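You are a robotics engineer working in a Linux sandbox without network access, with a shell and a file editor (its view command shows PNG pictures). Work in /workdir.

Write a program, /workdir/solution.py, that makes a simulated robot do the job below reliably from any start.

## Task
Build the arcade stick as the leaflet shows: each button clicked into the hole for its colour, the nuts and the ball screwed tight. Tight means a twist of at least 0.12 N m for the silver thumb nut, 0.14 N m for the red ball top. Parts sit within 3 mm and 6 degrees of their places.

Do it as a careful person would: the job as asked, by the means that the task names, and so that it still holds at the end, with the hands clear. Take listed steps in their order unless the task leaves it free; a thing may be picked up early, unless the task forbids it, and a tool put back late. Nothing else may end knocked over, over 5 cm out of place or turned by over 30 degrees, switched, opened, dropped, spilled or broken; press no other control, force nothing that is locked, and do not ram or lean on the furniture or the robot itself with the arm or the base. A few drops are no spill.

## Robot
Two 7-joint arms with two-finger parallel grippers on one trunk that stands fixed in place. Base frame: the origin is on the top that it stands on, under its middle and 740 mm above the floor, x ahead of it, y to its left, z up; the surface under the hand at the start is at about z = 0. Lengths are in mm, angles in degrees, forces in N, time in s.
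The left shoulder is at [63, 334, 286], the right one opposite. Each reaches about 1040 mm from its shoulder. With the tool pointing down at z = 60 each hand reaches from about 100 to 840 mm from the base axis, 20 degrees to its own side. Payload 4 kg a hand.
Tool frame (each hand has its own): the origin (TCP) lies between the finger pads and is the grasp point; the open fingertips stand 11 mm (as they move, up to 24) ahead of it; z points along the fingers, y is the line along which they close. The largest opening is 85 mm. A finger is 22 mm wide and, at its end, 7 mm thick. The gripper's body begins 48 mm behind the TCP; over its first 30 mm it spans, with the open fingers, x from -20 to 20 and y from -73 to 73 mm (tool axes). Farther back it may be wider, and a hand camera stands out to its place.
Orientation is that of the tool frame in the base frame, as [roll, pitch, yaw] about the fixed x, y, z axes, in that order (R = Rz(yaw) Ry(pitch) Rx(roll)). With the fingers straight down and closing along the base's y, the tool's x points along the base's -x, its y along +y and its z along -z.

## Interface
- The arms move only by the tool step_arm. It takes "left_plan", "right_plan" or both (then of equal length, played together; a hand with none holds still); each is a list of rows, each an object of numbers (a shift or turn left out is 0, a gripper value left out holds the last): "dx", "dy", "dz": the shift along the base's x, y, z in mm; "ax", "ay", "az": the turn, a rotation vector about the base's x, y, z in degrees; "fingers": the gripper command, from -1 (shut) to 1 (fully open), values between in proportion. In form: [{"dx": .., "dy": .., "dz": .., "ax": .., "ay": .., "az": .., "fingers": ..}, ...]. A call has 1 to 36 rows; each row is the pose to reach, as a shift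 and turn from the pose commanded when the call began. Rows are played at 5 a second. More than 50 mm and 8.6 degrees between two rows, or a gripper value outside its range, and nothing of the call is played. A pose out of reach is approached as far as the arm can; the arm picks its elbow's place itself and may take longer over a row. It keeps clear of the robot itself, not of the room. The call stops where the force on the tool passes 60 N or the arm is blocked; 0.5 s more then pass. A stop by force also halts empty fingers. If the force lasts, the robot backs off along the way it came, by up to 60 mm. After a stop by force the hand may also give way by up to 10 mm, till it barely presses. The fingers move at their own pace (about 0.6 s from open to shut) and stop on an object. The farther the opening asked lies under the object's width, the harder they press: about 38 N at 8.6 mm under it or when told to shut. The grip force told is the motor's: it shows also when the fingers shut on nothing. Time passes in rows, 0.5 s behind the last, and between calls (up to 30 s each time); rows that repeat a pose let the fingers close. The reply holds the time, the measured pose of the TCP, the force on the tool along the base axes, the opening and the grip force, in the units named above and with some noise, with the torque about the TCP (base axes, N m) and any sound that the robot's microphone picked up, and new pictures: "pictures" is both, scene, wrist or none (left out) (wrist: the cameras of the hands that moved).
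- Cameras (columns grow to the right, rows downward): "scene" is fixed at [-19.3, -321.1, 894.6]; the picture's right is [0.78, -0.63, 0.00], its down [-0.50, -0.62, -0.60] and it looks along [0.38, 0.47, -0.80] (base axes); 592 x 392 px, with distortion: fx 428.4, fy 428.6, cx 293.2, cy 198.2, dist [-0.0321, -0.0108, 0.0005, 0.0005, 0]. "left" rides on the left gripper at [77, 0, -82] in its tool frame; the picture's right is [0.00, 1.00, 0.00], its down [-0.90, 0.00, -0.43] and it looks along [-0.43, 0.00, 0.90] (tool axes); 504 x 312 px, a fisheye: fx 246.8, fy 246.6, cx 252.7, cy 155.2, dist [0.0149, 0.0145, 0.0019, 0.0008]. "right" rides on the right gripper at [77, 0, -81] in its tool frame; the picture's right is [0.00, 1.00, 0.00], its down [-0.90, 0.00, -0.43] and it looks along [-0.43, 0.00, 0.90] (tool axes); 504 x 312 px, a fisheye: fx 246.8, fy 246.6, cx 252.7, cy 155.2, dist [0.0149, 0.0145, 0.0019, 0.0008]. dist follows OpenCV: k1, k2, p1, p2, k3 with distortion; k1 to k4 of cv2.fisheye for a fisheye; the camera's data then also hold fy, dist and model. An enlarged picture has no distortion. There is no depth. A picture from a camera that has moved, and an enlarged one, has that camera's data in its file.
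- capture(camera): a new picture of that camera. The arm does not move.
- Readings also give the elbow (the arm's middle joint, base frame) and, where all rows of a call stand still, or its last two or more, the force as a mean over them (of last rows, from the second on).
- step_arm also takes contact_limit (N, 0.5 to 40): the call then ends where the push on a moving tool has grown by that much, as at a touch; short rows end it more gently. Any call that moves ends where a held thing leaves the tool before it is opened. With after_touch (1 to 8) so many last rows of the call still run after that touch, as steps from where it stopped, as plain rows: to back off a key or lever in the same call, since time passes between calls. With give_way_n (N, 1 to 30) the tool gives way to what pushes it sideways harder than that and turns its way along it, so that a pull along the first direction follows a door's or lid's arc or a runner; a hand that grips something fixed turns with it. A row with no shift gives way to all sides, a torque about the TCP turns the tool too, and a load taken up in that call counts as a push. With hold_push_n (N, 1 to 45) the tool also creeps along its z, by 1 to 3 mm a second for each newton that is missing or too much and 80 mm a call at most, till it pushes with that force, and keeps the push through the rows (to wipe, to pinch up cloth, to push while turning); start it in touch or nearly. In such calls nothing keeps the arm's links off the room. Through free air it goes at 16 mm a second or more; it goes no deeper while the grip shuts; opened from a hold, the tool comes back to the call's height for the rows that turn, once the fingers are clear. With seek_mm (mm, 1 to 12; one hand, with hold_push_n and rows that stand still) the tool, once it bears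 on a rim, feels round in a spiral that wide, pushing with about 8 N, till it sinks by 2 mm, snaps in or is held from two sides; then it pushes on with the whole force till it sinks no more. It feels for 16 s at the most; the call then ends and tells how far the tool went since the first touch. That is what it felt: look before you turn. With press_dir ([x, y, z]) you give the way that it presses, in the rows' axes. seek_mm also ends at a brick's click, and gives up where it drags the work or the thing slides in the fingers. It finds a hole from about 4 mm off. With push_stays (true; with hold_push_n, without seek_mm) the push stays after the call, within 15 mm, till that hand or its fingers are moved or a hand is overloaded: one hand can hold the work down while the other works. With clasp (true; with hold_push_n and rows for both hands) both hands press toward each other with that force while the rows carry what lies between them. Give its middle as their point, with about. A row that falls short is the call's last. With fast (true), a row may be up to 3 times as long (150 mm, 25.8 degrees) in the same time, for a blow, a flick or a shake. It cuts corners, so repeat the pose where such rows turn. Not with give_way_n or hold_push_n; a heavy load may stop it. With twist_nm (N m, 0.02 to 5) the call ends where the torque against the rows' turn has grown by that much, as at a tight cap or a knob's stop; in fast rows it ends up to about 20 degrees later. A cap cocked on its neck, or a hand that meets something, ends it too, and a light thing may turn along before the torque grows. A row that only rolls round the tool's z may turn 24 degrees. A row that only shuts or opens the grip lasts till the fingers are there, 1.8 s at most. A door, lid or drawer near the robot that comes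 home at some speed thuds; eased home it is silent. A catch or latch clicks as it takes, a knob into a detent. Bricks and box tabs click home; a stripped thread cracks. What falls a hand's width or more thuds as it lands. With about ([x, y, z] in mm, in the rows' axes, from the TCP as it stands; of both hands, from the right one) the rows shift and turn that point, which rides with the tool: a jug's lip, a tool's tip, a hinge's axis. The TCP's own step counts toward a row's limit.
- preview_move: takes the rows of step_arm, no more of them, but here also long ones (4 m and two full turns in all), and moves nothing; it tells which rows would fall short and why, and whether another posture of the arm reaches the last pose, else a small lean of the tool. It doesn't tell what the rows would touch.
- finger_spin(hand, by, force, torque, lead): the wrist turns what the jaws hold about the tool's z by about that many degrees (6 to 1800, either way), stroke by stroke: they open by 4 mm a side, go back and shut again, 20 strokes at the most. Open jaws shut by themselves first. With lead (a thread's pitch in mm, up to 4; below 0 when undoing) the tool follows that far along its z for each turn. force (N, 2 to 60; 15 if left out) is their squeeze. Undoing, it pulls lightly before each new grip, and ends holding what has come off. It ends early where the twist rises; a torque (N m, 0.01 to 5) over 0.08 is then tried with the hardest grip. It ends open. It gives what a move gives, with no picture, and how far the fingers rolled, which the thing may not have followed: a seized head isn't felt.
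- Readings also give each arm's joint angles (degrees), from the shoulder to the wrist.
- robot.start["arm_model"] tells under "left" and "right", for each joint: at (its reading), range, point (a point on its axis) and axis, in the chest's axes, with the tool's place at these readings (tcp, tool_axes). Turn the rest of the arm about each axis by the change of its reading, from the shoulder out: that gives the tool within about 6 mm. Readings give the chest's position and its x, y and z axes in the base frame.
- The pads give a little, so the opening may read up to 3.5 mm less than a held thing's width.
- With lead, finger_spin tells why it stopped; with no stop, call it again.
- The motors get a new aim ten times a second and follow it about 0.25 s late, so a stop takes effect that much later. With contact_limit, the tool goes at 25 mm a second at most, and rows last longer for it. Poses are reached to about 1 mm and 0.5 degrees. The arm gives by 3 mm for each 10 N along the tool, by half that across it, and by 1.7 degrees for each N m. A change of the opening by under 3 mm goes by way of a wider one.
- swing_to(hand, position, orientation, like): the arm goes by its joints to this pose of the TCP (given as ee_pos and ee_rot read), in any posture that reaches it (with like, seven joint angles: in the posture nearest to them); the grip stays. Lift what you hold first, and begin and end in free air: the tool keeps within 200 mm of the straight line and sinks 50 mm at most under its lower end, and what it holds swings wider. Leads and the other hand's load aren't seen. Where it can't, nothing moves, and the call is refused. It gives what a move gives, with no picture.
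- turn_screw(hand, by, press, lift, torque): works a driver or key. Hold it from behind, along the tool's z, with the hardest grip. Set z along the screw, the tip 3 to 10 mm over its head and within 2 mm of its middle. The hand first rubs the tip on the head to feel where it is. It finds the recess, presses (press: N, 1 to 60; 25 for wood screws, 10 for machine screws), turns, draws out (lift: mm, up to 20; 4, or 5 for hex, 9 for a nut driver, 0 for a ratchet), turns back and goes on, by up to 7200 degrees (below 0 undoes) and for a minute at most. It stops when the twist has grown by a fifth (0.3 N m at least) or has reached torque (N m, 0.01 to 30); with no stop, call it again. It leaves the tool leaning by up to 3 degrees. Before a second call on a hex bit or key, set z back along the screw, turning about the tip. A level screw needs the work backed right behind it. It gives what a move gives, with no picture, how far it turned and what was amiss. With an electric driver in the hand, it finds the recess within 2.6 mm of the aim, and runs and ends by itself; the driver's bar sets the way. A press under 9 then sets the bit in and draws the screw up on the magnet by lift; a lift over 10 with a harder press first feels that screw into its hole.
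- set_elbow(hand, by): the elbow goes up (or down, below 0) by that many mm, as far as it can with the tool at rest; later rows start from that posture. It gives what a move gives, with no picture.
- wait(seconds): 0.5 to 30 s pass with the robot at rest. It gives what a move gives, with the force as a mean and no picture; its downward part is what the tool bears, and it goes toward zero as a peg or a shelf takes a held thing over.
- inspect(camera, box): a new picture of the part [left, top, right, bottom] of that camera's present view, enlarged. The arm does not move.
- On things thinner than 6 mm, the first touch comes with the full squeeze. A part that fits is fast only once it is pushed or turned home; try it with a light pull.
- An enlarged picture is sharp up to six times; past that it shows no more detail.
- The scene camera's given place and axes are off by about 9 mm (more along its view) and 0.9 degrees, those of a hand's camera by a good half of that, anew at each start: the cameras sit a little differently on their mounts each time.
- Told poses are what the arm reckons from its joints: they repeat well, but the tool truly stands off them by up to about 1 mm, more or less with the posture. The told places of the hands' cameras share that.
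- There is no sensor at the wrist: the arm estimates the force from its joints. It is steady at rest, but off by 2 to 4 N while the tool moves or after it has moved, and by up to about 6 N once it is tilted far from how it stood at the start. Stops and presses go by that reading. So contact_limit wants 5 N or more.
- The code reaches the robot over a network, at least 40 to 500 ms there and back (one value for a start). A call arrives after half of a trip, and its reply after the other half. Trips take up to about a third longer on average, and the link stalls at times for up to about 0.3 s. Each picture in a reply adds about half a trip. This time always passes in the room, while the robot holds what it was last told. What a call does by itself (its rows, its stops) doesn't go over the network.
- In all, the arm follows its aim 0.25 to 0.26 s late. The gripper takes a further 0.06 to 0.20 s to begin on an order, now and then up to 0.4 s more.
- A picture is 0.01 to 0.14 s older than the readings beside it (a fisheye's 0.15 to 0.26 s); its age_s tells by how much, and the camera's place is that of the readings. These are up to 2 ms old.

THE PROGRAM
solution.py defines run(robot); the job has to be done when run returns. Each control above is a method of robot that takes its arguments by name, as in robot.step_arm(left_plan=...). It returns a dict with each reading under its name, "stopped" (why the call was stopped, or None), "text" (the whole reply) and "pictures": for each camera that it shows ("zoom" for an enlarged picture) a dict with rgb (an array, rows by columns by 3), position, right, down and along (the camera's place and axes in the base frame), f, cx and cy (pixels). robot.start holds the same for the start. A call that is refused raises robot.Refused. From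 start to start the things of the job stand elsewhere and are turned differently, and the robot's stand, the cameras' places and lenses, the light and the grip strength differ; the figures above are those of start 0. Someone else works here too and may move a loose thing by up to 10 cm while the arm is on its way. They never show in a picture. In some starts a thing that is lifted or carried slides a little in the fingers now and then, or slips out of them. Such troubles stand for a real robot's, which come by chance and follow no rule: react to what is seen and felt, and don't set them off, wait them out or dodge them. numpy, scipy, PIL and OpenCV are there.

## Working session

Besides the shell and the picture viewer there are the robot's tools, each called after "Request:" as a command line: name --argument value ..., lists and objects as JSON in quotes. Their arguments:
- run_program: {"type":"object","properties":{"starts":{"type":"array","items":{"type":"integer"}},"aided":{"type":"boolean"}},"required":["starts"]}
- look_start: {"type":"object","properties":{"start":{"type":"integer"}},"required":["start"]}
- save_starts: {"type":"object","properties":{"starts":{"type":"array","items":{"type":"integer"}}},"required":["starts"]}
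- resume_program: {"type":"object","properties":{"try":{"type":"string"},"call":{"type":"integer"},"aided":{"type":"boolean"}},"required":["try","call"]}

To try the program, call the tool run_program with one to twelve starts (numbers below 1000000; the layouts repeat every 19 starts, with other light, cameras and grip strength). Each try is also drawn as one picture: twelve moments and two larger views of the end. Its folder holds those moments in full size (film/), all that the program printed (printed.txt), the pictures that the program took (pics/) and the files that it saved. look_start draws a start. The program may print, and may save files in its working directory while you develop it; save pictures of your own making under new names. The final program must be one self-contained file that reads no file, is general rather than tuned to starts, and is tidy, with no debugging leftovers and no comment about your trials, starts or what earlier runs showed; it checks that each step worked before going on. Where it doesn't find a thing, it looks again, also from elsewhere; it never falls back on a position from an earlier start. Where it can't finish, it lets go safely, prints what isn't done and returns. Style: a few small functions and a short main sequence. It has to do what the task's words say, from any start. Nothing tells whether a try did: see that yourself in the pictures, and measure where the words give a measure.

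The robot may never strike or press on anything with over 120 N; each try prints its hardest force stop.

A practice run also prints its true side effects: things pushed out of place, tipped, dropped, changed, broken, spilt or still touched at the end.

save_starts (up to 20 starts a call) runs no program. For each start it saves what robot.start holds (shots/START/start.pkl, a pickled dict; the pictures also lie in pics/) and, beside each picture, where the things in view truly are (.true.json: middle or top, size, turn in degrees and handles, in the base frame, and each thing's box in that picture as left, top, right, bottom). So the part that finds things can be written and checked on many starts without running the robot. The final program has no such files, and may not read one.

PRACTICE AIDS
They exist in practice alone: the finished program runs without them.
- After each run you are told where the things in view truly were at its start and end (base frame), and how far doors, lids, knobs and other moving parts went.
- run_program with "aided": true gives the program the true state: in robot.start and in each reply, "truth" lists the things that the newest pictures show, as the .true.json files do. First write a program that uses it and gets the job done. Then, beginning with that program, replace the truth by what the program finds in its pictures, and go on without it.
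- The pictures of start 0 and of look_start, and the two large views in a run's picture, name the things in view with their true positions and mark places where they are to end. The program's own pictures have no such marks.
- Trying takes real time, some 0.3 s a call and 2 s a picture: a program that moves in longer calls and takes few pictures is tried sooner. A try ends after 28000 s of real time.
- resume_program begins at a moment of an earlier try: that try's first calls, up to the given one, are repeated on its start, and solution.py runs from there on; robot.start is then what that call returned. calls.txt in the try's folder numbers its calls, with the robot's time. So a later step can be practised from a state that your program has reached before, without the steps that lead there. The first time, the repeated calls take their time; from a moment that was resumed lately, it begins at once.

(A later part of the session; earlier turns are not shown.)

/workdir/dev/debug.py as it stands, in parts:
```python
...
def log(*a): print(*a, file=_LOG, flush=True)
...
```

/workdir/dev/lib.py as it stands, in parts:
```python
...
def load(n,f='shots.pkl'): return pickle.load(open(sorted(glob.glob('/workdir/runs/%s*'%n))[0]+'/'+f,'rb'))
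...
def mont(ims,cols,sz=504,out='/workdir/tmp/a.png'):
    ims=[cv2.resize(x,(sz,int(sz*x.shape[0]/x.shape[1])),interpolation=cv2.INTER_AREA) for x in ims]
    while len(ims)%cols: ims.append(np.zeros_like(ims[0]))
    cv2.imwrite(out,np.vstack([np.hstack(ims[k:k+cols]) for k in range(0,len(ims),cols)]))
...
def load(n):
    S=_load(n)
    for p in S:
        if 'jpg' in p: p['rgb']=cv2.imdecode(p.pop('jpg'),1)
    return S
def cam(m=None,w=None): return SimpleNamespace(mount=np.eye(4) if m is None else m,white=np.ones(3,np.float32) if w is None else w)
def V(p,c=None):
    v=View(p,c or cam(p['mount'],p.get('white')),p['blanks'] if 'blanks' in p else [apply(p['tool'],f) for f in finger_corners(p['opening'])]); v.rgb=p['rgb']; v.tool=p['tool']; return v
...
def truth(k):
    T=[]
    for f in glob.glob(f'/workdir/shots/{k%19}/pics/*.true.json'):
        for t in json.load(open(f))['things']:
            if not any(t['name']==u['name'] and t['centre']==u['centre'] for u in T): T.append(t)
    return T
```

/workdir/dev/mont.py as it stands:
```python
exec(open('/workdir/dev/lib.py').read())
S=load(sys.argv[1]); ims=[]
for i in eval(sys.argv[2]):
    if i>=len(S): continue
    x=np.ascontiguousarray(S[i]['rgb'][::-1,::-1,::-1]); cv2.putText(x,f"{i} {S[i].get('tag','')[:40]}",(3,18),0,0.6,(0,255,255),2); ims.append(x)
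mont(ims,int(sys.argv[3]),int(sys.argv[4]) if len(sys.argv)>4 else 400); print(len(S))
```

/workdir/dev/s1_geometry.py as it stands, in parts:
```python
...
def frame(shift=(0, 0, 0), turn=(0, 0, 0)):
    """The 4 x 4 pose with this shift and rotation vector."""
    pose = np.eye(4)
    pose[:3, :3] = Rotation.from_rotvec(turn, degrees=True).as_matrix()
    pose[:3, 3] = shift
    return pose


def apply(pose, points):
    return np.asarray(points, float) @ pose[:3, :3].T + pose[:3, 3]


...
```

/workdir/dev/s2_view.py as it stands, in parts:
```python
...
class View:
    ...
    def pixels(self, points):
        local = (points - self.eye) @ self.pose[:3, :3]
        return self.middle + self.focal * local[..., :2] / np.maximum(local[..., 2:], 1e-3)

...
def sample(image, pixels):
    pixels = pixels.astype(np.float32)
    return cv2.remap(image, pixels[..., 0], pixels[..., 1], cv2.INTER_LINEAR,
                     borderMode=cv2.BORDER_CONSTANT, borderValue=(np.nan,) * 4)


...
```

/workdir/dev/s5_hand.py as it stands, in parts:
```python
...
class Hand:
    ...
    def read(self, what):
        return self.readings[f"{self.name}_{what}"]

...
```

```bash
cd /workdir; cat > dev/lg.sh <<'EOF'
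#!/bin/bash
# usage: lg.sh run [grep pattern]
f=$(ls -d /workdir/runs/$1* | head -1)/log.txt
sed -E "s/\{'(the (left|right)[^}]*|hardest press)[^}]*\}//; s/, /,/g" $f | grep -E "${2:-.}" | cut -c1-${W:-230}
EOF
chmod +x dev/lg.sh; dev/lg.sh 016_start29 | tail -75; cat dev/e2.py | head -70
```

```text
#102 swing<travel<view_from l t 308.1 [269.4,493.0,218.1] [-179.7,0.1,72.9] F [1.9,-0.8,-1.1] w 85.2 0.1 e [60,343,706] j3 -26 j7 -36  
#103 shot 38 view_from<views_round<calibrate
#104 swing<travel<view_from l t 312.7 [268.8,442.6,167.7] [179.9,0.0,133.3] F [-0.4,1.1,-0.3] w 85.2 0.0 e [71,355,706] j3 -25 j7 -108  
#105 shot 39 view_from<views_round<calibrate
    fit_mount calibrate<mount_panel [213.66 451.05  18.     0.     0.    34.45] q0.08 mount [-95.84   7.51  48.38   0.17  29.84 -24.83]
!! SETBACK calibrate<mount_panel the panel does not look as it should
#106 grip<release<free_hands l t 314.7 [268.7,442.6,167.7] [-180.0,0.0,133.4] F [-0.1,0.9,-0.1] w 85.2 0.0 e [71,355,706] j3 -25 j7 -108  
#107 swing<stand_ready<survey l t 318.9 [359.7,199.7,380.5] [-180.0,-0.1,81.8] F [0.4,0.2,-0.8] w 85.2 0.0 e [74,330,706] j3 -2 j7 -105  
#108 swing<survey<mount_panel l t 322.1 [249.6,130.2,369.8] [179.8,0.0,10.0] F [0.4,0.8,0.1] w 85.2 0.0 e [35,360,705] j3 -4 j7 -56  
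#109 shot 40 survey<mount_panel
#110 swing<survey<mount_panel l t 327.4 [270.1,59.5,370.5] [179.9,-0.1,-79.8] F [0.6,0.7,-1.0] w 85.2 0.0 e [85,313,706] j3 -8 j7 27  
#111 shot 41 survey<mount_panel
#112 swing<survey<mount_panel l t 329.7 [480.4,60.2,370.0] [179.8,0.2,-80.0] F [0.9,-0.3,1.1] w 85.2 0.3 e [205,207,661] j3 17 j7 53  
#113 shot 42 survey<mount_panel
#114 swing<survey<mount_panel l t 332.4 [469.7,300.5,369.7] [-179.9,0.0,-80.2] F [1.3,-0.8,-0.9] w 85.2 0.0 e [156,329,695] j3 0 j7 76  
#115 shot 43 survey<mount_panel
#116 swing<survey<mount_panel l t 334.7 [259.5,300.1,370.0] [180.0,0.0,-80.1] F [2.5,0.2,1.2] w 85.2 0.0 e [-52,344,691] j3 -2 j7 73  
#117 shot 44 survey<mount_panel
#118 swing<stand_ready<call_up l t 336.8 [360.0,199.8,380.4] [179.9,0.0,-95.0] F [1.4,1.5,-0.4] w 85.2 0.2 e [75,331,706] j3 -5 j7 72  
#119 swing<call_up<survey l t 339.7 [475.5,271.9,720.2] [-136.4,-12.9,-85.0] F [0.6,0.3,-1.2] w 85.2 0.1 e [50,343,706] j3 23 j7 71  
#120 swing<stand_ready<call_up r t 342.6 [359.6,-200.0,380.1] [-180.0,-0.2,-83.5] F [0.8,1.6,-0.5] w 85.2 0.1 e [74,-330,706] j3 0 j7 -107  
#121 swing<survey<mount_panel r t 352.2 [480.0,-20.0,370.0] [-179.9,0.0,99.9] F [-0.2,-0.2,-1.3] w 85.2 0.0 e [220,-193,650] j3 12 j7 68  
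#122 shot 45 survey<mount_panel
#123 swing<survey<mount_panel r t 354.6 [269.2,-20.3,369.7] [179.8,-0.1,99.7] F [0.2,1.5,0.3] w 85.2 0.1 e [98,-285,702] j3 -1 j7 44  
#124 shot 46 survey<mount_panel
#125 swing<survey<mount_panel r t 359.8 [250.0,-129.6,369.9] [-179.8,0.0,10.3] F [0.8,1.7,-0.7] w 85.2 0.0 e [39,-362,705] j3 3 j7 -36  
#126 shot 47 survey<mount_panel
#127 swing<survey<mount_panel r t 364.5 [329.8,-170.1,369.9] [180.0,-0.1,-79.9] F [1.4,1.1,-2.0] w 85.2 0.0 e [63,-334,707] j3 7 j7 -110  
#128 shot 48 survey<mount_panel
#129 swing<survey<mount_panel r t 366.9 [520.6,-170.0,369.5] [179.7,0.1,-80.1] F [1.5,0.8,-0.3] w 85.2 0.1 e [219,-252,668] j3 15 j7 -94  
#130 shot 49 survey<mount_panel
    search_plate find_plates<mount_panel [278.49 486.77  18.     0.  ] s0.68
    search_plate find_plates<mount_panel [276.32 485.49  18.     0.  ] s0.61
    search_plate find_plates<mount_panel [276.74 484.69  18.     0.  ] s0.71
    search_plate find_plates<mount_panel [277.19 484.51  18.     0.  ] s0.65
    search_plate find_plates<mount_panel [221.55 153.91  20.    92.  ] s0.79
    search_plate find_plates<mount_panel [217.29 146.84  20.    88.  ] s0.88
    search_plate find_plates<mount_panel [231.38 216.7   20.   -88.  ] s0.81
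    search_plate find_plates<mount_panel [223.01 150.9   20.    92.  ] s0.80
    search_plate find_plates<mount_panel [213.81 159.54  20.    88.  ] s0.89
#131 swing<stand_ready<call_up r t 397.6 [178.9,140.4,259.6] [-180.0,-0.2,-23.6] F [0.4,0.6,-0.5] w 85.2 0.1 e [102,-149,664] j3 5 j7 -98  
#132 swing<stand_ready<call_up r t 400.9 [359.8,-200.4,380.0] [-179.9,0.2,-75.9] F [-0.9,1.4,-0.6] w 85.2 0.1 e [73,-330,706] j3 4 j7 -99  
#133 swing<call_up<travel r t 403.8 [475.5,-272.0,720.4] [-135.2,6.6,-88.5] F [1.0,-0.4,-1.0] w 85.2 0.2 e [49,-339,706] j3 10 j7 -99  
#134 swing<stand_ready<call_up l t 406.7 [360.0,199.6,380.0] [-179.7,-0.1,-95.0] F [2.1,0.1,0.5] w 85.2 0.1 e [72,328,706] j3 13 j7 72  
#135 swing<travel<view_from l t 411.9 [277.1,484.9,218.0] [179.7,0.1,-69.4] F [0.7,-1.7,0.7] w 85.2 0.1 e [61,344,706] j3 -25 j7 104  
#136 shot 50 view_from<views_round<calibrate
#137 swing<travel<view_from l t 416.6 [276.9,484.8,158.5] [179.8,-0.1,0.3] F [0.7,0.5,0.4] w 85.2 0.1 e [94,382,702] j3 -17 j7 31  
#138 shot 51 view_from<views_round<calibrate
#139 swing<travel<view_from l t 420.9 [276.8,459.8,218.3] [179.9,-0.2,65.9] F [0.4,-0.3,-0.8] w 85.2 0.1 e [52,329,707] j3 -17 j7 -34  
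#140 shot 52 view_from<views_round<calibrate
#141 swing<travel<view_from l t 425.6 [277.1,484.4,168.3] [-179.8,0.2,140.6] F [1.1,0.2,-0.5] w 85.2 0.1 e [92,369,704] j3 -10 j7 -106  
#142 shot 53 view_from<views_round<calibrate
    fit_mount calibrate<mount_panel [277.24 483.76  18.     0.     0.    -0.29] q1.00 mount [-1.54 -0.72  7.36 -0.17  0.3   0.48]
#143 swing<travel<view_from l t 431.2 [239.3,129.6,231.9] [-179.8,0.0,-18.2] F [1.3,1.3,-0.7] w 85.2 0.0 e [69,335,707] j3 -38 j7 -31  
#144 shot 54 view_from<views_round<measure_case
#145 swing<travel<view_from l t 437.3 [239.6,129.7,251.5] [-179.8,0.1,-118.0] F [1.5,0.3,-0.7] w 85.2 0.0 e [53,338,707] j3 -37 j7 71  
#146 shot 55 view_from<views_round<measure_case
    search_near measure_case<mount_panel [216.81 150.54  52.    89.  ] s0.44
    search_near measure_case<mount_panel [226.6  227.14  52.   -91.  ] s0.89
    align measure_case<mount_panel [226.37 227.29  52.    -0.    -0.   -90.52] q0.86 d[-0.14 -0.23  0.48]
    align measure_case<mount_panel [226.59 227.15  52.    -0.    -0.   -90.49] q0.79 d[0.14 0.22 0.04]
#147 swing<travel<pick_panel l t 441.2 [337.4,498.3,169.6] [180.0,0.1,-94.7] F [0.8,-0.6,-0.4] w 85.2 0.0 e [126,408,694] j3 -18 j7 119  
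#148 descend<pick_panel<mount_panel l t 445.8 [336.9,498.2,73.0] [179.9,0.2,-94.8] F [1.2,0.8,1.1] w 73.2 0.0 e [198,459,662] j3 -13 j7 112  
#149 shot 56 panel_in_sight<pick_panel<mount_panel
    align panel_in_sight<pick_panel [277.17 483.67  18.     0.     0.    -0.23] q0.98 d[-0.07 -0.09  0.06]
#150 descend<pick_panel<mount_panel l t 448.1 [337.4,498.4,39.8] [-179.7,-0.1,-94.2] F [0.2,0.7,2.0] w 73.2 0.0 e [227,476,643] j3 -11 j7 110  
#151 descend<pick_panel<mount_panel l t 449.5 [337.2,498.8,28.2] [-179.7,-0.1,-94.2] F [0.9,0.4,1.4] w 73.2 0.0 e [238,481,636] j3 -9 j7 110  
#152 grip<pick_panel<mount_panel l t 451.2 [338.0,499.4,30.1] [-179.9,0.1,-94.4] F [1.0,0.8,5.6] w 50.0 36.2 e [238,478,637] j3 -9 j7 109  
#153 grip<release<pick_panel l t 452.8 [337.8,499.4,30.0] [-179.9,0.1,-94.3] F [0.4,0.5,0.5] w 72.8 0.1 e [238,478,637] j3 -9 j7 109  
!! SETBACK pick_panel<mount_panel the fingers missed the panel's holes
#154 rise<free_hands l t 454.1 [337.3,498.8,43.5] [179.9,-0.2,-94.3] F [-0.2,0.2,-1.0] w 72.8 0.0 e [224,475,645] j3 -11 j7 110  
#155 rise<free_hands l t 455.8 [337.5,498.9,168.9] [-180.0,-0.2,-94.3] F [0.8,-0.4,1.2] w 72.8 0.0 e [126,412,693] j3 -20 j7 119  
#156 grip<release<free_hands l t 456.8 [337.5,498.9,168.6] [179.9,-0.2,-94.3] F [0.6,-0.6,1.2] w 84.8 0.1 e [126,412,693] j3 -20 j7 119  
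#157 swing<stand_ready l t 460.7 [360.0,199.5,379.9] [180.0,0.2,-149.2] F [1.3,0.8,-0.2] w 84.8 0.1 e [75,332,706] j3 -10 j7 125  
real 624.0902369022369 cpu 105.54752348
def wide(hand): return hand.enlarge((252,110),150)
def calibrate(hand, panel, centre, wrists):
    views=[]
    for wrist,height,side in zip(wrists,(200,140,200,150),(-60,50,-50,60)):
        p=centre+height*UP+side*panel[:3,0]
        hand.move(tool_pose(p,hand.heading(p,wrist))); hand.raise_elbow()
        views.append(wide(hand) if 0 else hand.look(panel[:3,3]+side*0.4*panel[:3,0],130))
    poses=[search_near([v],panel_shape,panel,grid(20,2),2,(-4,-2,0,2,4)) for v in views]
    log([round(float(s),2) for p,s in poses])
    start=poses[0][0].copy(); start[:3,3]=np.mean([p[:3,3] for p,_ in poses],0)
    panel,hand.mount,q=align(views,panel_shape,start,FLAT,(8,6,4,2,1,1),hand.mount)
    log('calib',hand.name,xy(panel),xy(hand.mount),q)
    return panel
def run(robot):
    readings=dict(robot.start); L,R=Hand(robot,'left',readings),Hand(robot,'right',readings)
    T={t['name']:t for t in robot.start['truth']}
    log({n:(readings[n+'_ee_pos'],readings[n+'_ee_rot']) for n in SIDE})
    PARK={'left':tool_pose((300,340,540),90),'right':tool_pose((300,-380,540),-90)}
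    for h in (R,L): h.shift((-60,0,max(380-h.point[2],0)))
    R.move(PARK['right']); R.raise_elbow()
    L.move(tool_pose((330,250,370),90)); L.raise_elbow()
    first=wide(L)
    L.move(tool_pose((280,90,370),90)); L.raise_elbow(); wide(L)
    P,C=drawings()
    panel,s=search_plate(first,P,18); log('panel',xy(panel),s)
    panel=calibrate(L,panel,panel[:3,3]+(0,-35,0),(50,-10,-75,-140))
    T.update({t['name']:t for t in robot.truth or []}); t=T['arcade stick case']; case=frame((*t['centre'][:2],52),(0,0,t['yaw']))
    views=[]
    for wrist,h in ((-90,200),(10,180)):
        p=case[:3,3]+(20,0,h); L.move(tool_pose(p,L.heading(p,wrist))); L.raise_elbow(); views.append(L.look(case[:3,3],150))
    case,s=search_near(views,case_outline,case,grid(12,2),2,range(-4,5)); log(xy(case),s)
    case,_,q=align(views,case_outline,case,FLAT,(3,2,1)); log(xy(case),q)
    case,_,q=align(views,case_shape,case,FLAT,(1.5,1,1)); log(xy(case),q)
    # grasp
    a,b=np.array([-20,-35,0.]),np.array([20,18,0.])
    span=np.linalg.norm(b-a); hd=bearing(b-a)+90
    grasp=panel@tool_pose((a+b)/2+(0,0,-9+tip_reach(span-20.4)),hd)
    L.move(frame((0,0,130))@grasp,opening=span-7)
    L.move(frame((0,0,45))@grasp); L.raise_elbow()
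    v=L.look(panel[:3,3],90); p2,_,q=align([v],panel_shape,panel,FLAT,(3,2,1,1)); log('again',xy(p2),q)
    L.move(frame((0,0,12))@grasp)
    L.move(grasp,step=4,contact_limit=10)
    L.grip(0); L.look(panel[:3,3],90)
    held=np.linalg.inv(L.pose)@panel
    L.shift((0,0,10),step=5); L.shift((0,0,100),step=25)
    v=L.look((L.pose@held)[:3,3],80); p2,_,q=align([v],panel_shape,L.pose@held,FREE,(3,2,1,1)); log('held',xy(np.linalg.inv(held)@np.linalg.inv(L.pose)@p2),q)
    goal=case@np.linalg.inv(held)
    via=frame((50,0,75))@goal
    L.move(frame(via[:3,3]-L.point)@L.pose,step=25); L.move(via); L.move(frame((0,0,55))@goal,step=20);L.raise_elbow()
    L.move(frame((0,0,22))@goal,step=5,contact_limit=10)
    for k in range(2):
        v=L.look((L.pose@held)[:3,3],80); p2,_,q=align([v],panel_shape,L.pose@held,FREE,(3,2,1,1)); log('held',xy(np.linalg.inv(held)@np.linalg.inv(L.pose)@p2),q,xy(np.linalg.inv(case)@p2))
        held=np.linalg.inv(v.tool)@p2; goal=case@np.linalg.inv(held)
        L.move(frame((0,0,20))@goal)
    L.move(frame((0,0,-4))@goal,step=2,contact_limit=12); log('down',xy(np.linalg.inv(case)@L.pose@held))
    L.grip(span-7); L.shift((0,0,15),step=5); L.shift((0,0,120),opening=None); L.grip(85)
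    v=L.look(case[:3,3],140); p2,_,q=align([v],panel_shape,case,FREE,(3,2,1,1)); log('seated',xy(np.linalg.inv(case)@p2),q)
    VIEWS={'left':[([470,300,370],90),([260,300,370],90),([170,170,370],180),([270,60,370],90),([480,60,370],90)],
           'right':[([480,-20,370],-90),([270,-20,370],-90),([170,-130,370],180),([330,-170,370],90),([520,-170,370],90)]}
    L.shift((0,0,120))
    for h in (L,R):
        if h is R:
            calibrate(R,case,case[:3,3]+(0,-20,0),(-120,-40,40,120)); R.shift((0,-50,100))
        for p,yaw in VIEWS[h.name]:
            h.move(tool_pose(p,yaw)); h.raise_elbow(); h.enlarge((252,130),130)
        if h is L: h.move(PARK[h.name])
```

```bash
cd /workdir; grep -n "leant" runs/016_start20/log.txt | sed -E 's/, /,/g' | cut -c1-330 | head -8; dev/lg.sh 016_start20 "^#[0-9]+ swing" | head -32 | awk '{print $1,$2,$3,$6,$7,$14,$15,$16,$17,$18}'; python3 - <<'EOF'
import pickle,numpy as np
np.set_printoptions(suppress=True,precision=3,linewidth=200)
s=pickle.load(open('/workdir/shots/0/start.pkl','rb'))
for k,m in s['arm_model'].items():
    print(k)
    if isinstance(m,dict):
        for a,b in m.items(): print(' ',a,np.array(b).tolist())
    else: print(m)
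EOF
```

```text
41:#29 swing<travel<view_from l t 89.0 [395.9,345.3,157.7] [-179.9,0.1,-32.5] F [0.8,-0.2,1.7] w 85.3 0.0 e [174,375,688] j3 -20 j7 26  {'the left upper arm leant on something,up to 17 N': ''}
57:#40 descend<pick_panel<mount_panel l t 118.3 [392.5,321.0,126.8] [-179.2,-0.5,-35.1] F [1.5,1.1,0.9] w 59.2 0.1 e [198,371,681] j3 -20 j7 21 STOP stopped in row 11 (left hand): the arm was blocked; the commanded pose is now the measured one {'the left upper arm leant on something,up to 60 N': '','hardest press of base,trunk o
120:#85 descend<pick_panel<mount_panel l t 252.9 [392.5,321.9,127.7] [-179.2,-0.3,-36.1] F [1.1,1.2,-0.9] w 59.2 0.1 e [197,371,682] j3 -20 j7 22 STOP stopped in row 11 (left hand): the arm was blocked (upper arm on something outside); the commanded pose is now the measured one {'the left upper arm leant on something,up to 63 N'
182:#129 descend<pick_panel<mount_panel l t 383.2 [390.9,321.2,122.1] [-179.5,-0.3,-35.0] F [2.7,1.2,1.9] w 59.2 0.1 e [202,370,680] j3 -19 j7 21 STOP stopped in row 12 (left hand): the arm was blocked (upper arm on something outside); the commanded pose is now the measured one {'the left upper arm leant on something,up to 50 N'
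245:#174 descend<pick_panel<mount_panel l t 515.8 [390.8,320.6,129.6] [-179.5,-0.1,-35.3] F [-0.7,1.9,2.5] w 59.2 0.0 e [196,371,682] j3 -20 j7 22 STOP stopped in row 11 (left hand): the arm was blocked; the commanded pose is now the measured one {'the left upper arm leant on something,up to 63 N': '','hardest press of base,trun
#1 swing<stand_ready r [360.1,-200.6,379.6] [179.8,0.2,166.5] [74,-333,706] j3 -15 j7 143
#2 swing<stand_ready l [360.1,199.7,380.1] [-180.0,0.1,174.6] [76,334,706] j3 -19 j7 161
#3 swing<call_up<survey l [476.0,271.2,719.9] [-163.1,42.2,-163.3] [53,342,706] j3 24 j7 161
#4 swing<survey<mount_panel r [480.2,-20.6,369.9] [-179.8,0.0,90.1] [220,-193,650] j3 12 j7 58
#6 swing<survey<mount_panel r [269.1,-20.7,369.6] [179.9,-0.1,89.9] [98,-284,702] j3 0 j7 34
#8 swing<survey<mount_panel r [249.8,-130.2,370.3] [-179.8,0.0,-0.1] [39,-363,705] j3 3 j7 -47
#10 swing<survey<mount_panel r [330.2,-169.5,369.8] [179.8,0.1,-90.0] [64,-334,707] j3 7 j7 -120
#12 swing<survey<mount_panel r [520.3,-170.5,369.8] [180.0,0.2,-90.3] [217,-254,669] j3 15 j7 -104
#14 swing<stand_ready<call_up r [359.6,-199.7,380.1] [-179.9,0.1,-86.2] [73,-330,706] j3 2 j7 -109
#15 swing<call_up<survey r [476.0,-271.4,720.2] [-136.7,13.7,-96.2] [51,-338,706] j3 9 j7 -110
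#16 swing<stand_ready<call_up l [360.1,199.9,379.7] [179.9,-0.1,174.9] [76,332,706] j3 -11 j7 161
#17 swing<survey<mount_panel l [250.5,130.1,369.6] [-179.9,0.1,-0.3] [35,357,705] j3 -6 j7 -45
#19 swing<survey<mount_panel l [270.4,60.5,370.0] [179.9,0.1,-90.2] [83,311,706] j3 -2 j7 38
#21 swing<survey<mount_panel l [480.5,59.6,370.2] [179.9,-0.1,-89.9] [206,212,662] j3 15 j7 62
#23 swing<survey<mount_panel l [469.5,300.4,370.2] [-180.0,-0.3,-90.1] [157,329,695] j3 0 j7 86
#25 swing<survey<mount_panel l [259.2,300.4,370.2] [-179.9,-0.3,-90.1] [-52,345,691] j3 -2 j7 83
#27 swing<travel<view_from l [395.2,344.9,217.4] [179.9,-0.2,-102.4] [134,366,699] j3 -22 j7 100
#29 swing<travel<view_from l [395.9,345.3,157.7] [-179.9,0.1,-32.5] [174,375,688] j3 -20 j7 26
#31 swing<travel<view_from l [395.6,345.7,218.6] [179.9,0.0,37.7] [132,363,699] j3 -21 j7 -40
#33 swing<travel<view_from l [395.7,320.0,168.3] [-179.9,0.2,103.1] [168,354,692] j3 -13 j7 -109
#35 swing<travel<view_from l [324.9,68.4,231.8] [-179.7,0.0,-14.7] [143,273,694] j3 -9 j7 -33
#37 swing<travel<view_from l [324.8,68.4,252.5] [-179.7,0.0,-114.6] [132,278,697] j3 -7 j7 68
#39 swing<travel<pick_panel l [389.5,334.0,169.7] [179.8,0.1,-35.1] [162,372,692] j3 -22 j7 28
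#44 swing<stand_ready<survey l [360.0,199.4,379.9] [-179.9,0.0,-57.1] [74,331,706] j3 -4 j7 34
#45 swing<survey<mount_panel l [274.8,130.0,370.1] [179.9,0.0,9.7] [48,347,706] j3 -3 j7 -52
#47 swing<survey<mount_panel l [294.9,60.2,369.7] [-179.8,0.0,-79.9] [94,302,704] j3 -3 j7 31
#49 swing<survey<mount_panel l [505.1,60.0,369.7] [-180.0,-0.1,-80.0] [227,206,652] j3 14 j7 54
#51 swing<survey<mount_panel l [495.1,300.4,370.1] [-179.9,-0.2,-80.1] [181,327,689] j3 0 j7 77
#53 swing<survey<mount_panel l [284.4,299.8,370.0] [-179.8,-0.1,-80.1] [-28,342,697] j3 -2 j7 74
#55 swing<stand_ready<call_up l [360.3,200.0,380.3] [179.9,-0.2,-95.7] [76,332,706] j3 -10 j7 72
#56 swing<call_up<survey l [475.4,271.2,720.2] [-136.4,-12.5,-85.5] [51,342,706] j3 20 j7 72
#57 swing<stand_ready<call_up r [360.1,-199.9,379.7] [-180.0,0.0,-86.3] [74,-330,706] j3 0 j7 -110
left
  at [36.12, 30.45, 64.44, 83.59, -27.42, 82.98, -151.5]
  range [[-175.0, 175.0], [-126.0, 126.0], [-175.0, 175.0], [2.0, 145.0], [-175.0, 175.0], [-117.0, 117.0], [-175.0, 175.0]]
  point [[60.0, 330.0, -128.3], [63.2, 334.3, 0.0], [153.1, 276.6, 181.4], [241.6, 208.6, 359.8], [425.8, 302.1, 331.7], [518.4, 352.0, 318.9], [518.6, 352.0, 151.4]]
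  axis [[0.0, 0.0, -1.0], [0.5895, 0.8078, 0.0], [0.4094, -0.2987, 0.8621], [-0.3739, 0.8069, 0.4572], [0.8727, 0.473, -0.121], [-0.4765, 0.8792, 0.0001], [0.001, 0.0007, -1.0]]
  slides [False, False, False, False, False, False, False]
  tcp [518.8, 352.1, 9.4]
  tool_axes [[-1.0, 0.0008, -0.001], [0.0008, 1.0, 0.0007], [0.001, 0.0007, -1.0]]
right
  at [10.66, 24.27, -30.42, 83.98, 12.45, 75.09, 137.95]
  range [[-175.0, 175.0], [-126.0, 126.0], [-175.0, 175.0], [2.0, 145.0], [-175.0, 175.0], [-117.0, 117.0], [-175.0, 175.0]]
  point [[60.0, -330.0, -128.3], [61.0, -335.3, 0.0], [147.2, -325.6, 191.8], [228.3, -304.7, 384.9], [373.9, -164.9, 332.7], [449.8, -96.2, 305.5], [449.8, -96.0, 138.0]]
  axis [[0.0, 0.0, 1.0], [-0.1849, 0.9828, 0.0], [-0.404, -0.076, -0.9116], [-0.613, 0.7621, 0.2081], [-0.7176, -0.6474, 0.2569], [-0.6699, 0.7425, -0.0002], [-0.0004, -0.0002, 1.0]]
  slides [False, False, False, False, False, False, False]
  tcp [449.8, -96.0, -4.0]
  tool_axes [[-1.0, -0.0001, -0.0004], [-0.0001, 1.0, 0.0002], [0.0004, 0.0002, -1.0]]
```

```bash
cd /workdir; python3 dev/mont.py 016_start29 "[8,9,18,19,38,39]" 3 400; dev/lg.sh 016_start29 "search_plate|fit_mount|SETBACK" | head -40; cat tmp/t2.py | head -40
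```

```text
57
    search_plate find_plates<mount_panel [278.98 483.43  18.     0.  ] s0.67
    search_plate find_plates<mount_panel [276.63 482.28  18.     0.  ] s0.62
    search_plate find_plates<mount_panel [278.   483.04  18.     0.  ] s0.67
    search_plate find_plates<mount_panel [279.83 482.76  18.     0.  ] s0.66
    search_plate find_plates<mount_panel [273.75 139.73  20.   180.  ] s0.62
    search_plate find_plates<mount_panel [224.24 230.08  20.   -88.  ] s0.89
    search_plate find_plates<mount_panel [218.97 154.23  20.    88.  ] s0.79
    search_plate find_plates<mount_panel [217.47 148.3   20.    88.  ] s0.89
    search_plate find_plates<mount_panel [222.97 146.29  20.    88.  ] s0.84
    search_plate find_plates<mount_panel [221.63 148.3   20.    92.  ] s0.83
!! SETBACK find_plates<mount_panel the panel or the case is not to be seen
    search_plate find_plates<mount_panel [279.28 487.67  18.     0.  ] s0.67
    search_plate find_plates<mount_panel [274.71 482.96  18.     0.  ] s0.60
    search_plate find_plates<mount_panel [275.21 483.09  18.     0.  ] s0.69
    search_plate find_plates<mount_panel [277.53 483.76  18.     0.  ] s0.69
    search_plate find_plates<mount_panel [219.08 154.15  20.    88.  ] s0.77
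    search_plate find_plates<mount_panel [218.09 148.58  20.    88.  ] s0.87
    search_plate find_plates<mount_panel [221.09 139.14  20.    88.  ] s0.82
    search_plate find_plates<mount_panel [219.36 149.18  20.    92.  ] s0.77
    search_plate find_plates<mount_panel [221.95 230.4   20.   -88.  ] s0.88
    fit_mount calibrate<mount_panel [276.87 484.61  18.     0.     0.    28.11] q1.00 mount [-36.49   8.52  11.51   0.1   12.51 -25.17]
!! SETBACK measure_case<mount_panel the case does not look as it should
    search_plate find_plates<mount_panel [ 80.45 411.5   18.    28.  ] s0.67
    search_plate find_plates<mount_panel [220.35 347.42  18.    28.  ] s0.69
    search_plate find_plates<mount_panel [194.19 442.77  18.    28.  ] s0.69
    search_plate find_plates<mount_panel [191.5  178.16  20.   -56.  ] s0.77
    search_plate find_plates<mount_panel [190.26  88.87  20.   120.  ] s0.87
    search_plate find_plates<mount_panel [224.32  -3.22  20.   116.  ] s0.74
    search_plate find_plates<mount_panel [300.19 127.5   20.   120.  ] s0.78
    search_plate find_plates<mount_panel [ 272.55  145.1    20.   -168.  ] s0.60
    search_plate find_plates<mount_panel [263.92 149.15  20.   180.  ] s0.66
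    search_plate find_plates<mount_panel [221.84 232.7   20.   -84.  ] s0.89
    fit_mount calibrate<mount_panel [213.66 451.05  18.     0.     0.    34.45] q0.08 mount [-95.84   7.51  48.38   0.17  29.84 -24.83]
!! SETBACK calibrate<mount_panel the panel does not look as it should
    search_plate find_plates<mount_panel [278.49 486.77  18.     0.  ] s0.68
    search_plate find_plates<mount_panel [276.32 485.49  18.     0.  ] s0.61
    search_plate find_plates<mount_panel [276.74 484.69  18.     0.  ] s0.71
    search_plate find_plates<mount_panel [277.19 484.51  18.     0.  ] s0.65
    search_plate find_plates<mount_panel [221.55 153.91  20.    92.  ] s0.79
    search_plate find_plates<mount_panel [217.29 146.84  20.    88.  ] s0.88
exec(open('/workdir/dev/lib.py').read())
PREP=pickle.load(open('/workdir/tmp/prep.pkl','rb'))
def survey_(k):
    S=load('014_start%d'%k); P=PREP[k]
    return [V(S[i],cam(P['ml'],P['wl'])) for i in range(14,19)]+[V(S[i],cam(P['mr'],P['wr'])) for i in range(23,28)],P['case']
if __name__=='__main__':
  for k in map(int,sys.argv[1:]):
    views,case=survey_(k); T=truth(k)
    for kind in (NUT,BUTTONS[0],BUTTONS[1],SLEEVE,DISC,BALL):
        t0=time.time()
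        foot=np.mean(kind.feet) if kind is not DISC else 14
        maps=np.array([cv2.dilate(np.nan_to_num(ring_fit(v,kind.ring[0],kind.ring[1]+foot)),np.ones((3,3))) for v in views])
        m=cv2.GaussianBlur(best_two(maps),(0,0),1)
        pk=np.argwhere((m==cv2.dilate(m,np.ones((15,15))))&(m>0.25)); pk=sorted(pk,key=lambda p:-m[tuple(p)])
        print(k,kind.name,len(pk),'%.1fs'%(time.time()-t0))
        rows=[]
        for p in pk:
            pt=CELLS[tuple(p)]+foot*UP
            if (np.abs(apply(np.linalg.inv(case),pt)[:2])<(130,90)).all(): continue
            sh=grid(3,1); pose=frame(pt)
            sc=np.array([v.support(moved(pose,outline_in(v,kind.shape,pose)),sh,1.0) for v in views])
            s=best_two(np.nan_to_num(sc).max(1))
            good=[views[i] for i in np.argsort(-np.nan_to_num(sc).max(1))[:2]]
            nm=[t['name'][:12] for t in T if gap(t['centre'],pt)<8]
            rows.append((s,'   %.2f %.2f %s %s %s'%(s,m[tuple(p)],pt[:2].round(),colour_at(good,kind,pt),nm)))
        for s,r in sorted(rows,reverse=True)[:{'thumb nut':9,'black button':8,'red button':11}.get(kind.name,4)]: print(r)
```

View /workdir/tmp/a.png

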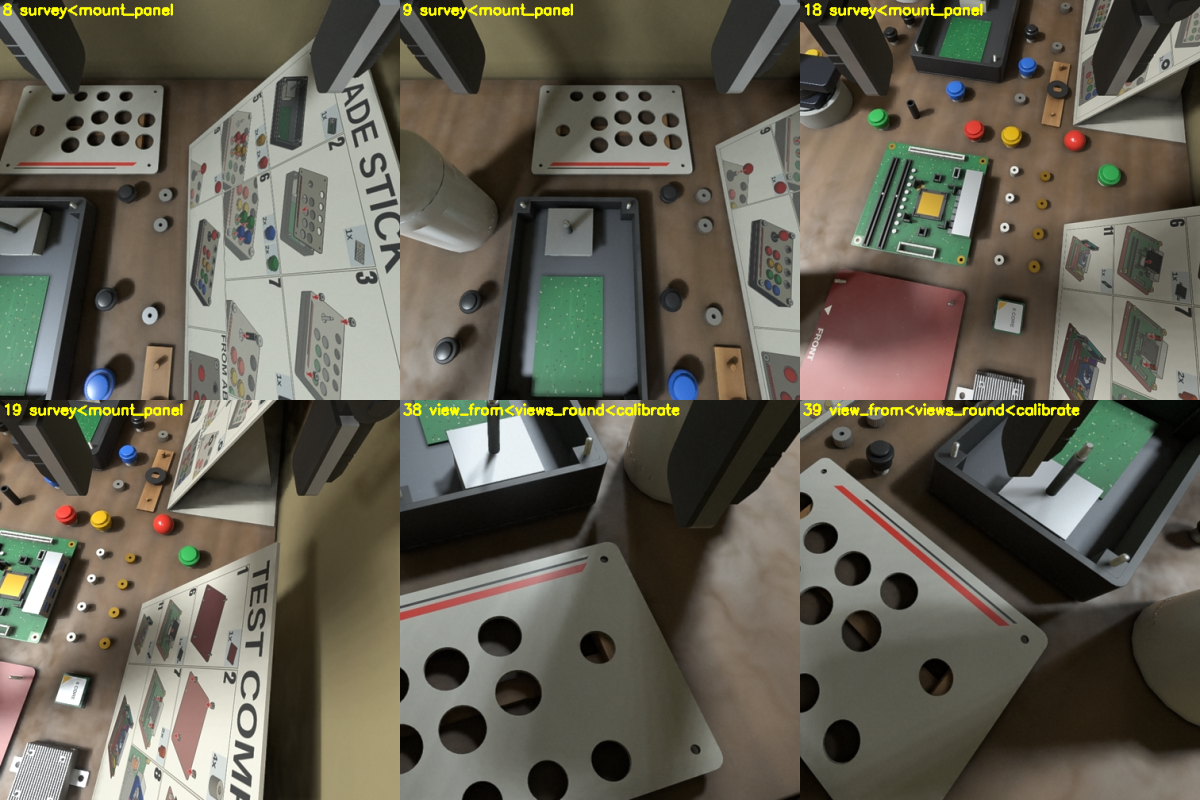

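```bash
cd /workdir; cat > tmp/t5.py <<'EOF'
exec(open('/workdir/dev/lib.py').read())
S=load('016_start29'); p=S[50]; v=V(p,cam(frame((-1.54,-0.72,7.36),(-0.17,0.3,0.48))))
pose=frame((277.24,483.76,18),(0,0,-0.29))
x,y=np.meshgrid(np.arange(-150,150,0.4),np.arange(110,-110,-0.4))
im=sample(v.rgb[:,:,::-1].astype(np.float32),v.pixels(apply(pose,np.dstack([x,y,0*x]))))
im=np.nan_to_num(im).astype(np.uint8); cv2.imwrite('tmp/a.png',im)
red=(im[...,2].astype(int)-im[...,1]>40)&(abs(x)<122)&(y<-50)&(y>-83)
print(x[red].min(),x[red].max(),np.percentile(y[red],[1,99]), np.sqrt(im[red].mean(0)/255), np.sqrt(im[(abs(x+60)<10)&(abs(y-25)<10)].mean(0)/255))
EOF
python3 tmp/t5.py
```

```text
-96.79999999999924 91.20000000000343 [-72.4 -66.4] [0.48 0.51 0.81] [0.55 0.59 0.6 ]
```

View /workdir/tmp/a.png

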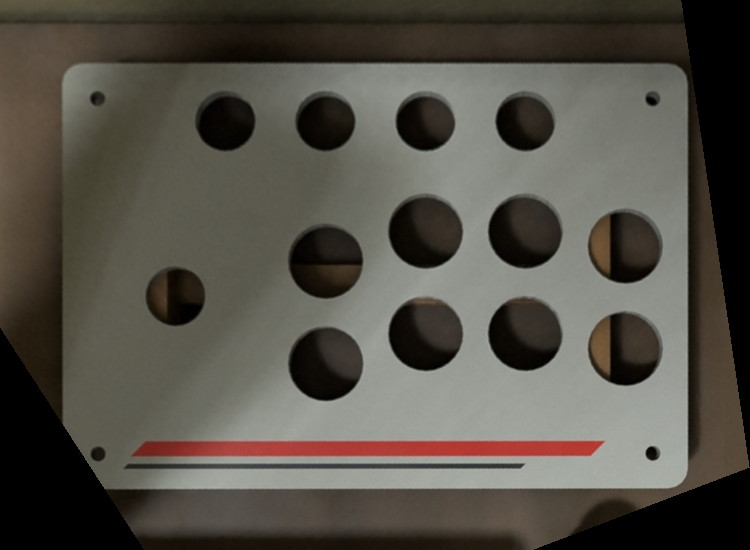

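```bash
cd /workdir; cat > tmp/t6.py <<'EOF'
exec(open('/workdir/dev/lib.py').read())
for t in truth(10): print({k:v for k,v in t.items() if k not in('box',)})
S=load('014_start19'); P=pickle.load(open('/workdir/tmp/prep.pkl','rb'))[19]; print(P.keys())
ims=[]
T=[t for t in truth(0) if 'panel' in t['name']][0]; pose=frame((*T['centre'][:2],14),(0,0,T['yaw']))
for i in (14,15):
    v=V(S[i],cam(P['ml']))
    x,y=np.meshgrid(np.arange(-150,150,0.5),np.arange(110,-110,-0.5))
    ims.append(np.nan_to_num(sample(v.rgb[:,:,::-1].astype(np.float32),v.pixels(apply(pose,np.dstack([x,y,0*x]))))).astype(np.uint8))
mont(ims,2,600)
EOF
python3 tmp/t6.py | cut -c1-220
```

```text
{'name': 'arcade stick case', 'centre': [226.0, 227.0, 47.0], 'size': [250.0, 170.0, 94.0], 'yaw': -90.0, 'tilt': 0, 'foot_top_z': [0.0, 94.0]}
{'name': 'button panel', 'centre': [277.0, 484.0, 16.0], 'size': [250.0, 170.0, 4.0], 'yaw': 0.0, 'tilt': 0, 'foot_top_z': [14.0, 18.0]}
{'name': 'lever sleeve', 'centre': [173.0, 7.0, 21.0], 'size': [14.0, 14.0, 42.0], 'yaw': 76.0, 'tilt': 0, 'foot_top_z': [0.0, 42.0]}
{'name': 'dust disc', 'centre': [414.0, 99.0, 15.0], 'size': [38.0, 38.0, 2.0], 'yaw': -93.0, 'tilt': 0, 'foot_top_z': [14.0, 16.0]}
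{'name': 'silver thumb nut', 'centre': [415.0, 366.0, 7.0], 'size': [20.0, 20.0, 13.0], 'yaw': -129.0, 'tilt': 0, 'foot_top_z': [0.0, 13.0]}
{'name': 'silver thumb nut', 'centre': [404.0, 205.0, 7.0], 'size': [20.0, 20.0, 13.0], 'yaw': 50.0, 'tilt': 0, 'foot_top_z': [0.0, 13.0]}
{'name': 'silver thumb nut', 'centre': [411.0, 321.0, 7.0], 'size': [20.0, 20.0, 13.0], 'yaw': 5.0, 'tilt': 0, 'foot_top_z': [0.0, 13.0]}
{'name': 'silver thumb nut', 'centre': [350.0, 70.0, 7.0], 'size': [20.0, 20.0, 13.0], 'yaw': -162.0, 'tilt': 0, 'foot_top_z': [0.0, 13.0]}
{'name': 'red arcade button', 'centre': [285.0, -15.0, 17.0], 'size': [33.0, 33.0, 34.0], 'yaw': -84.0, 'tilt': 0, 'foot_top_z': [0.0, 34.0]}
{'name': 'red arcade button', 'centre': [70.0, 86.0, 17.0], 'size': [33.0, 33.0, 34.0], 'yaw': -27.0, 'tilt': 0, 'foot_top_z': [0.0, 34.0]}
{'name': 'yellow arcade button', 'centre': [-47.0, 85.0, 17.0], 'size': [33.0, 33.0, 34.0], 'yaw': -110.0, 'tilt': 0, 'foot_top_z': [0.0, 34.0]}
{'name': 'yellow arcade button', 'centre': [348.0, -16.0, 17.0], 'size': [33.0, 33.0, 34.0], 'yaw': 53.0, 'tilt': 0, 'foot_top_z': [0.0, 34.0]}
{'name': 'green arcade button', 'centre': [508.0, -57.0, 17.0], 'size': [33.0, 33.0, 34.0], 'yaw': -96.0, 'tilt': 0, 'foot_top_z': [0.0, 34.0]}
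{'name': 'green arcade button', 'centre': [119.0, -21.0, 17.0], 'size': [33.0, 33.0, 34.0], 'yaw': -99.0, 'tilt': 0, 'foot_top_z': [0.0, 34.0]}
{'name': 'blue arcade button', 'centre': [354.0, 135.0, 17.0], 'size': [33.0, 33.0, 34.0], 'yaw': -94.0, 'tilt': 0, 'foot_top_z': [0.0, 34.0]}
{'name': 'blue arcade button', 'centre': [235.0, 59.0, 17.0], 'size': [33.0, 33.0, 34.0], 'yaw': 18.0, 'tilt': 0, 'foot_top_z': [0.0, 34.0]}
dict_keys(['ml', 'mr', 'wl', 'wr', 'case', 'qr'])
```

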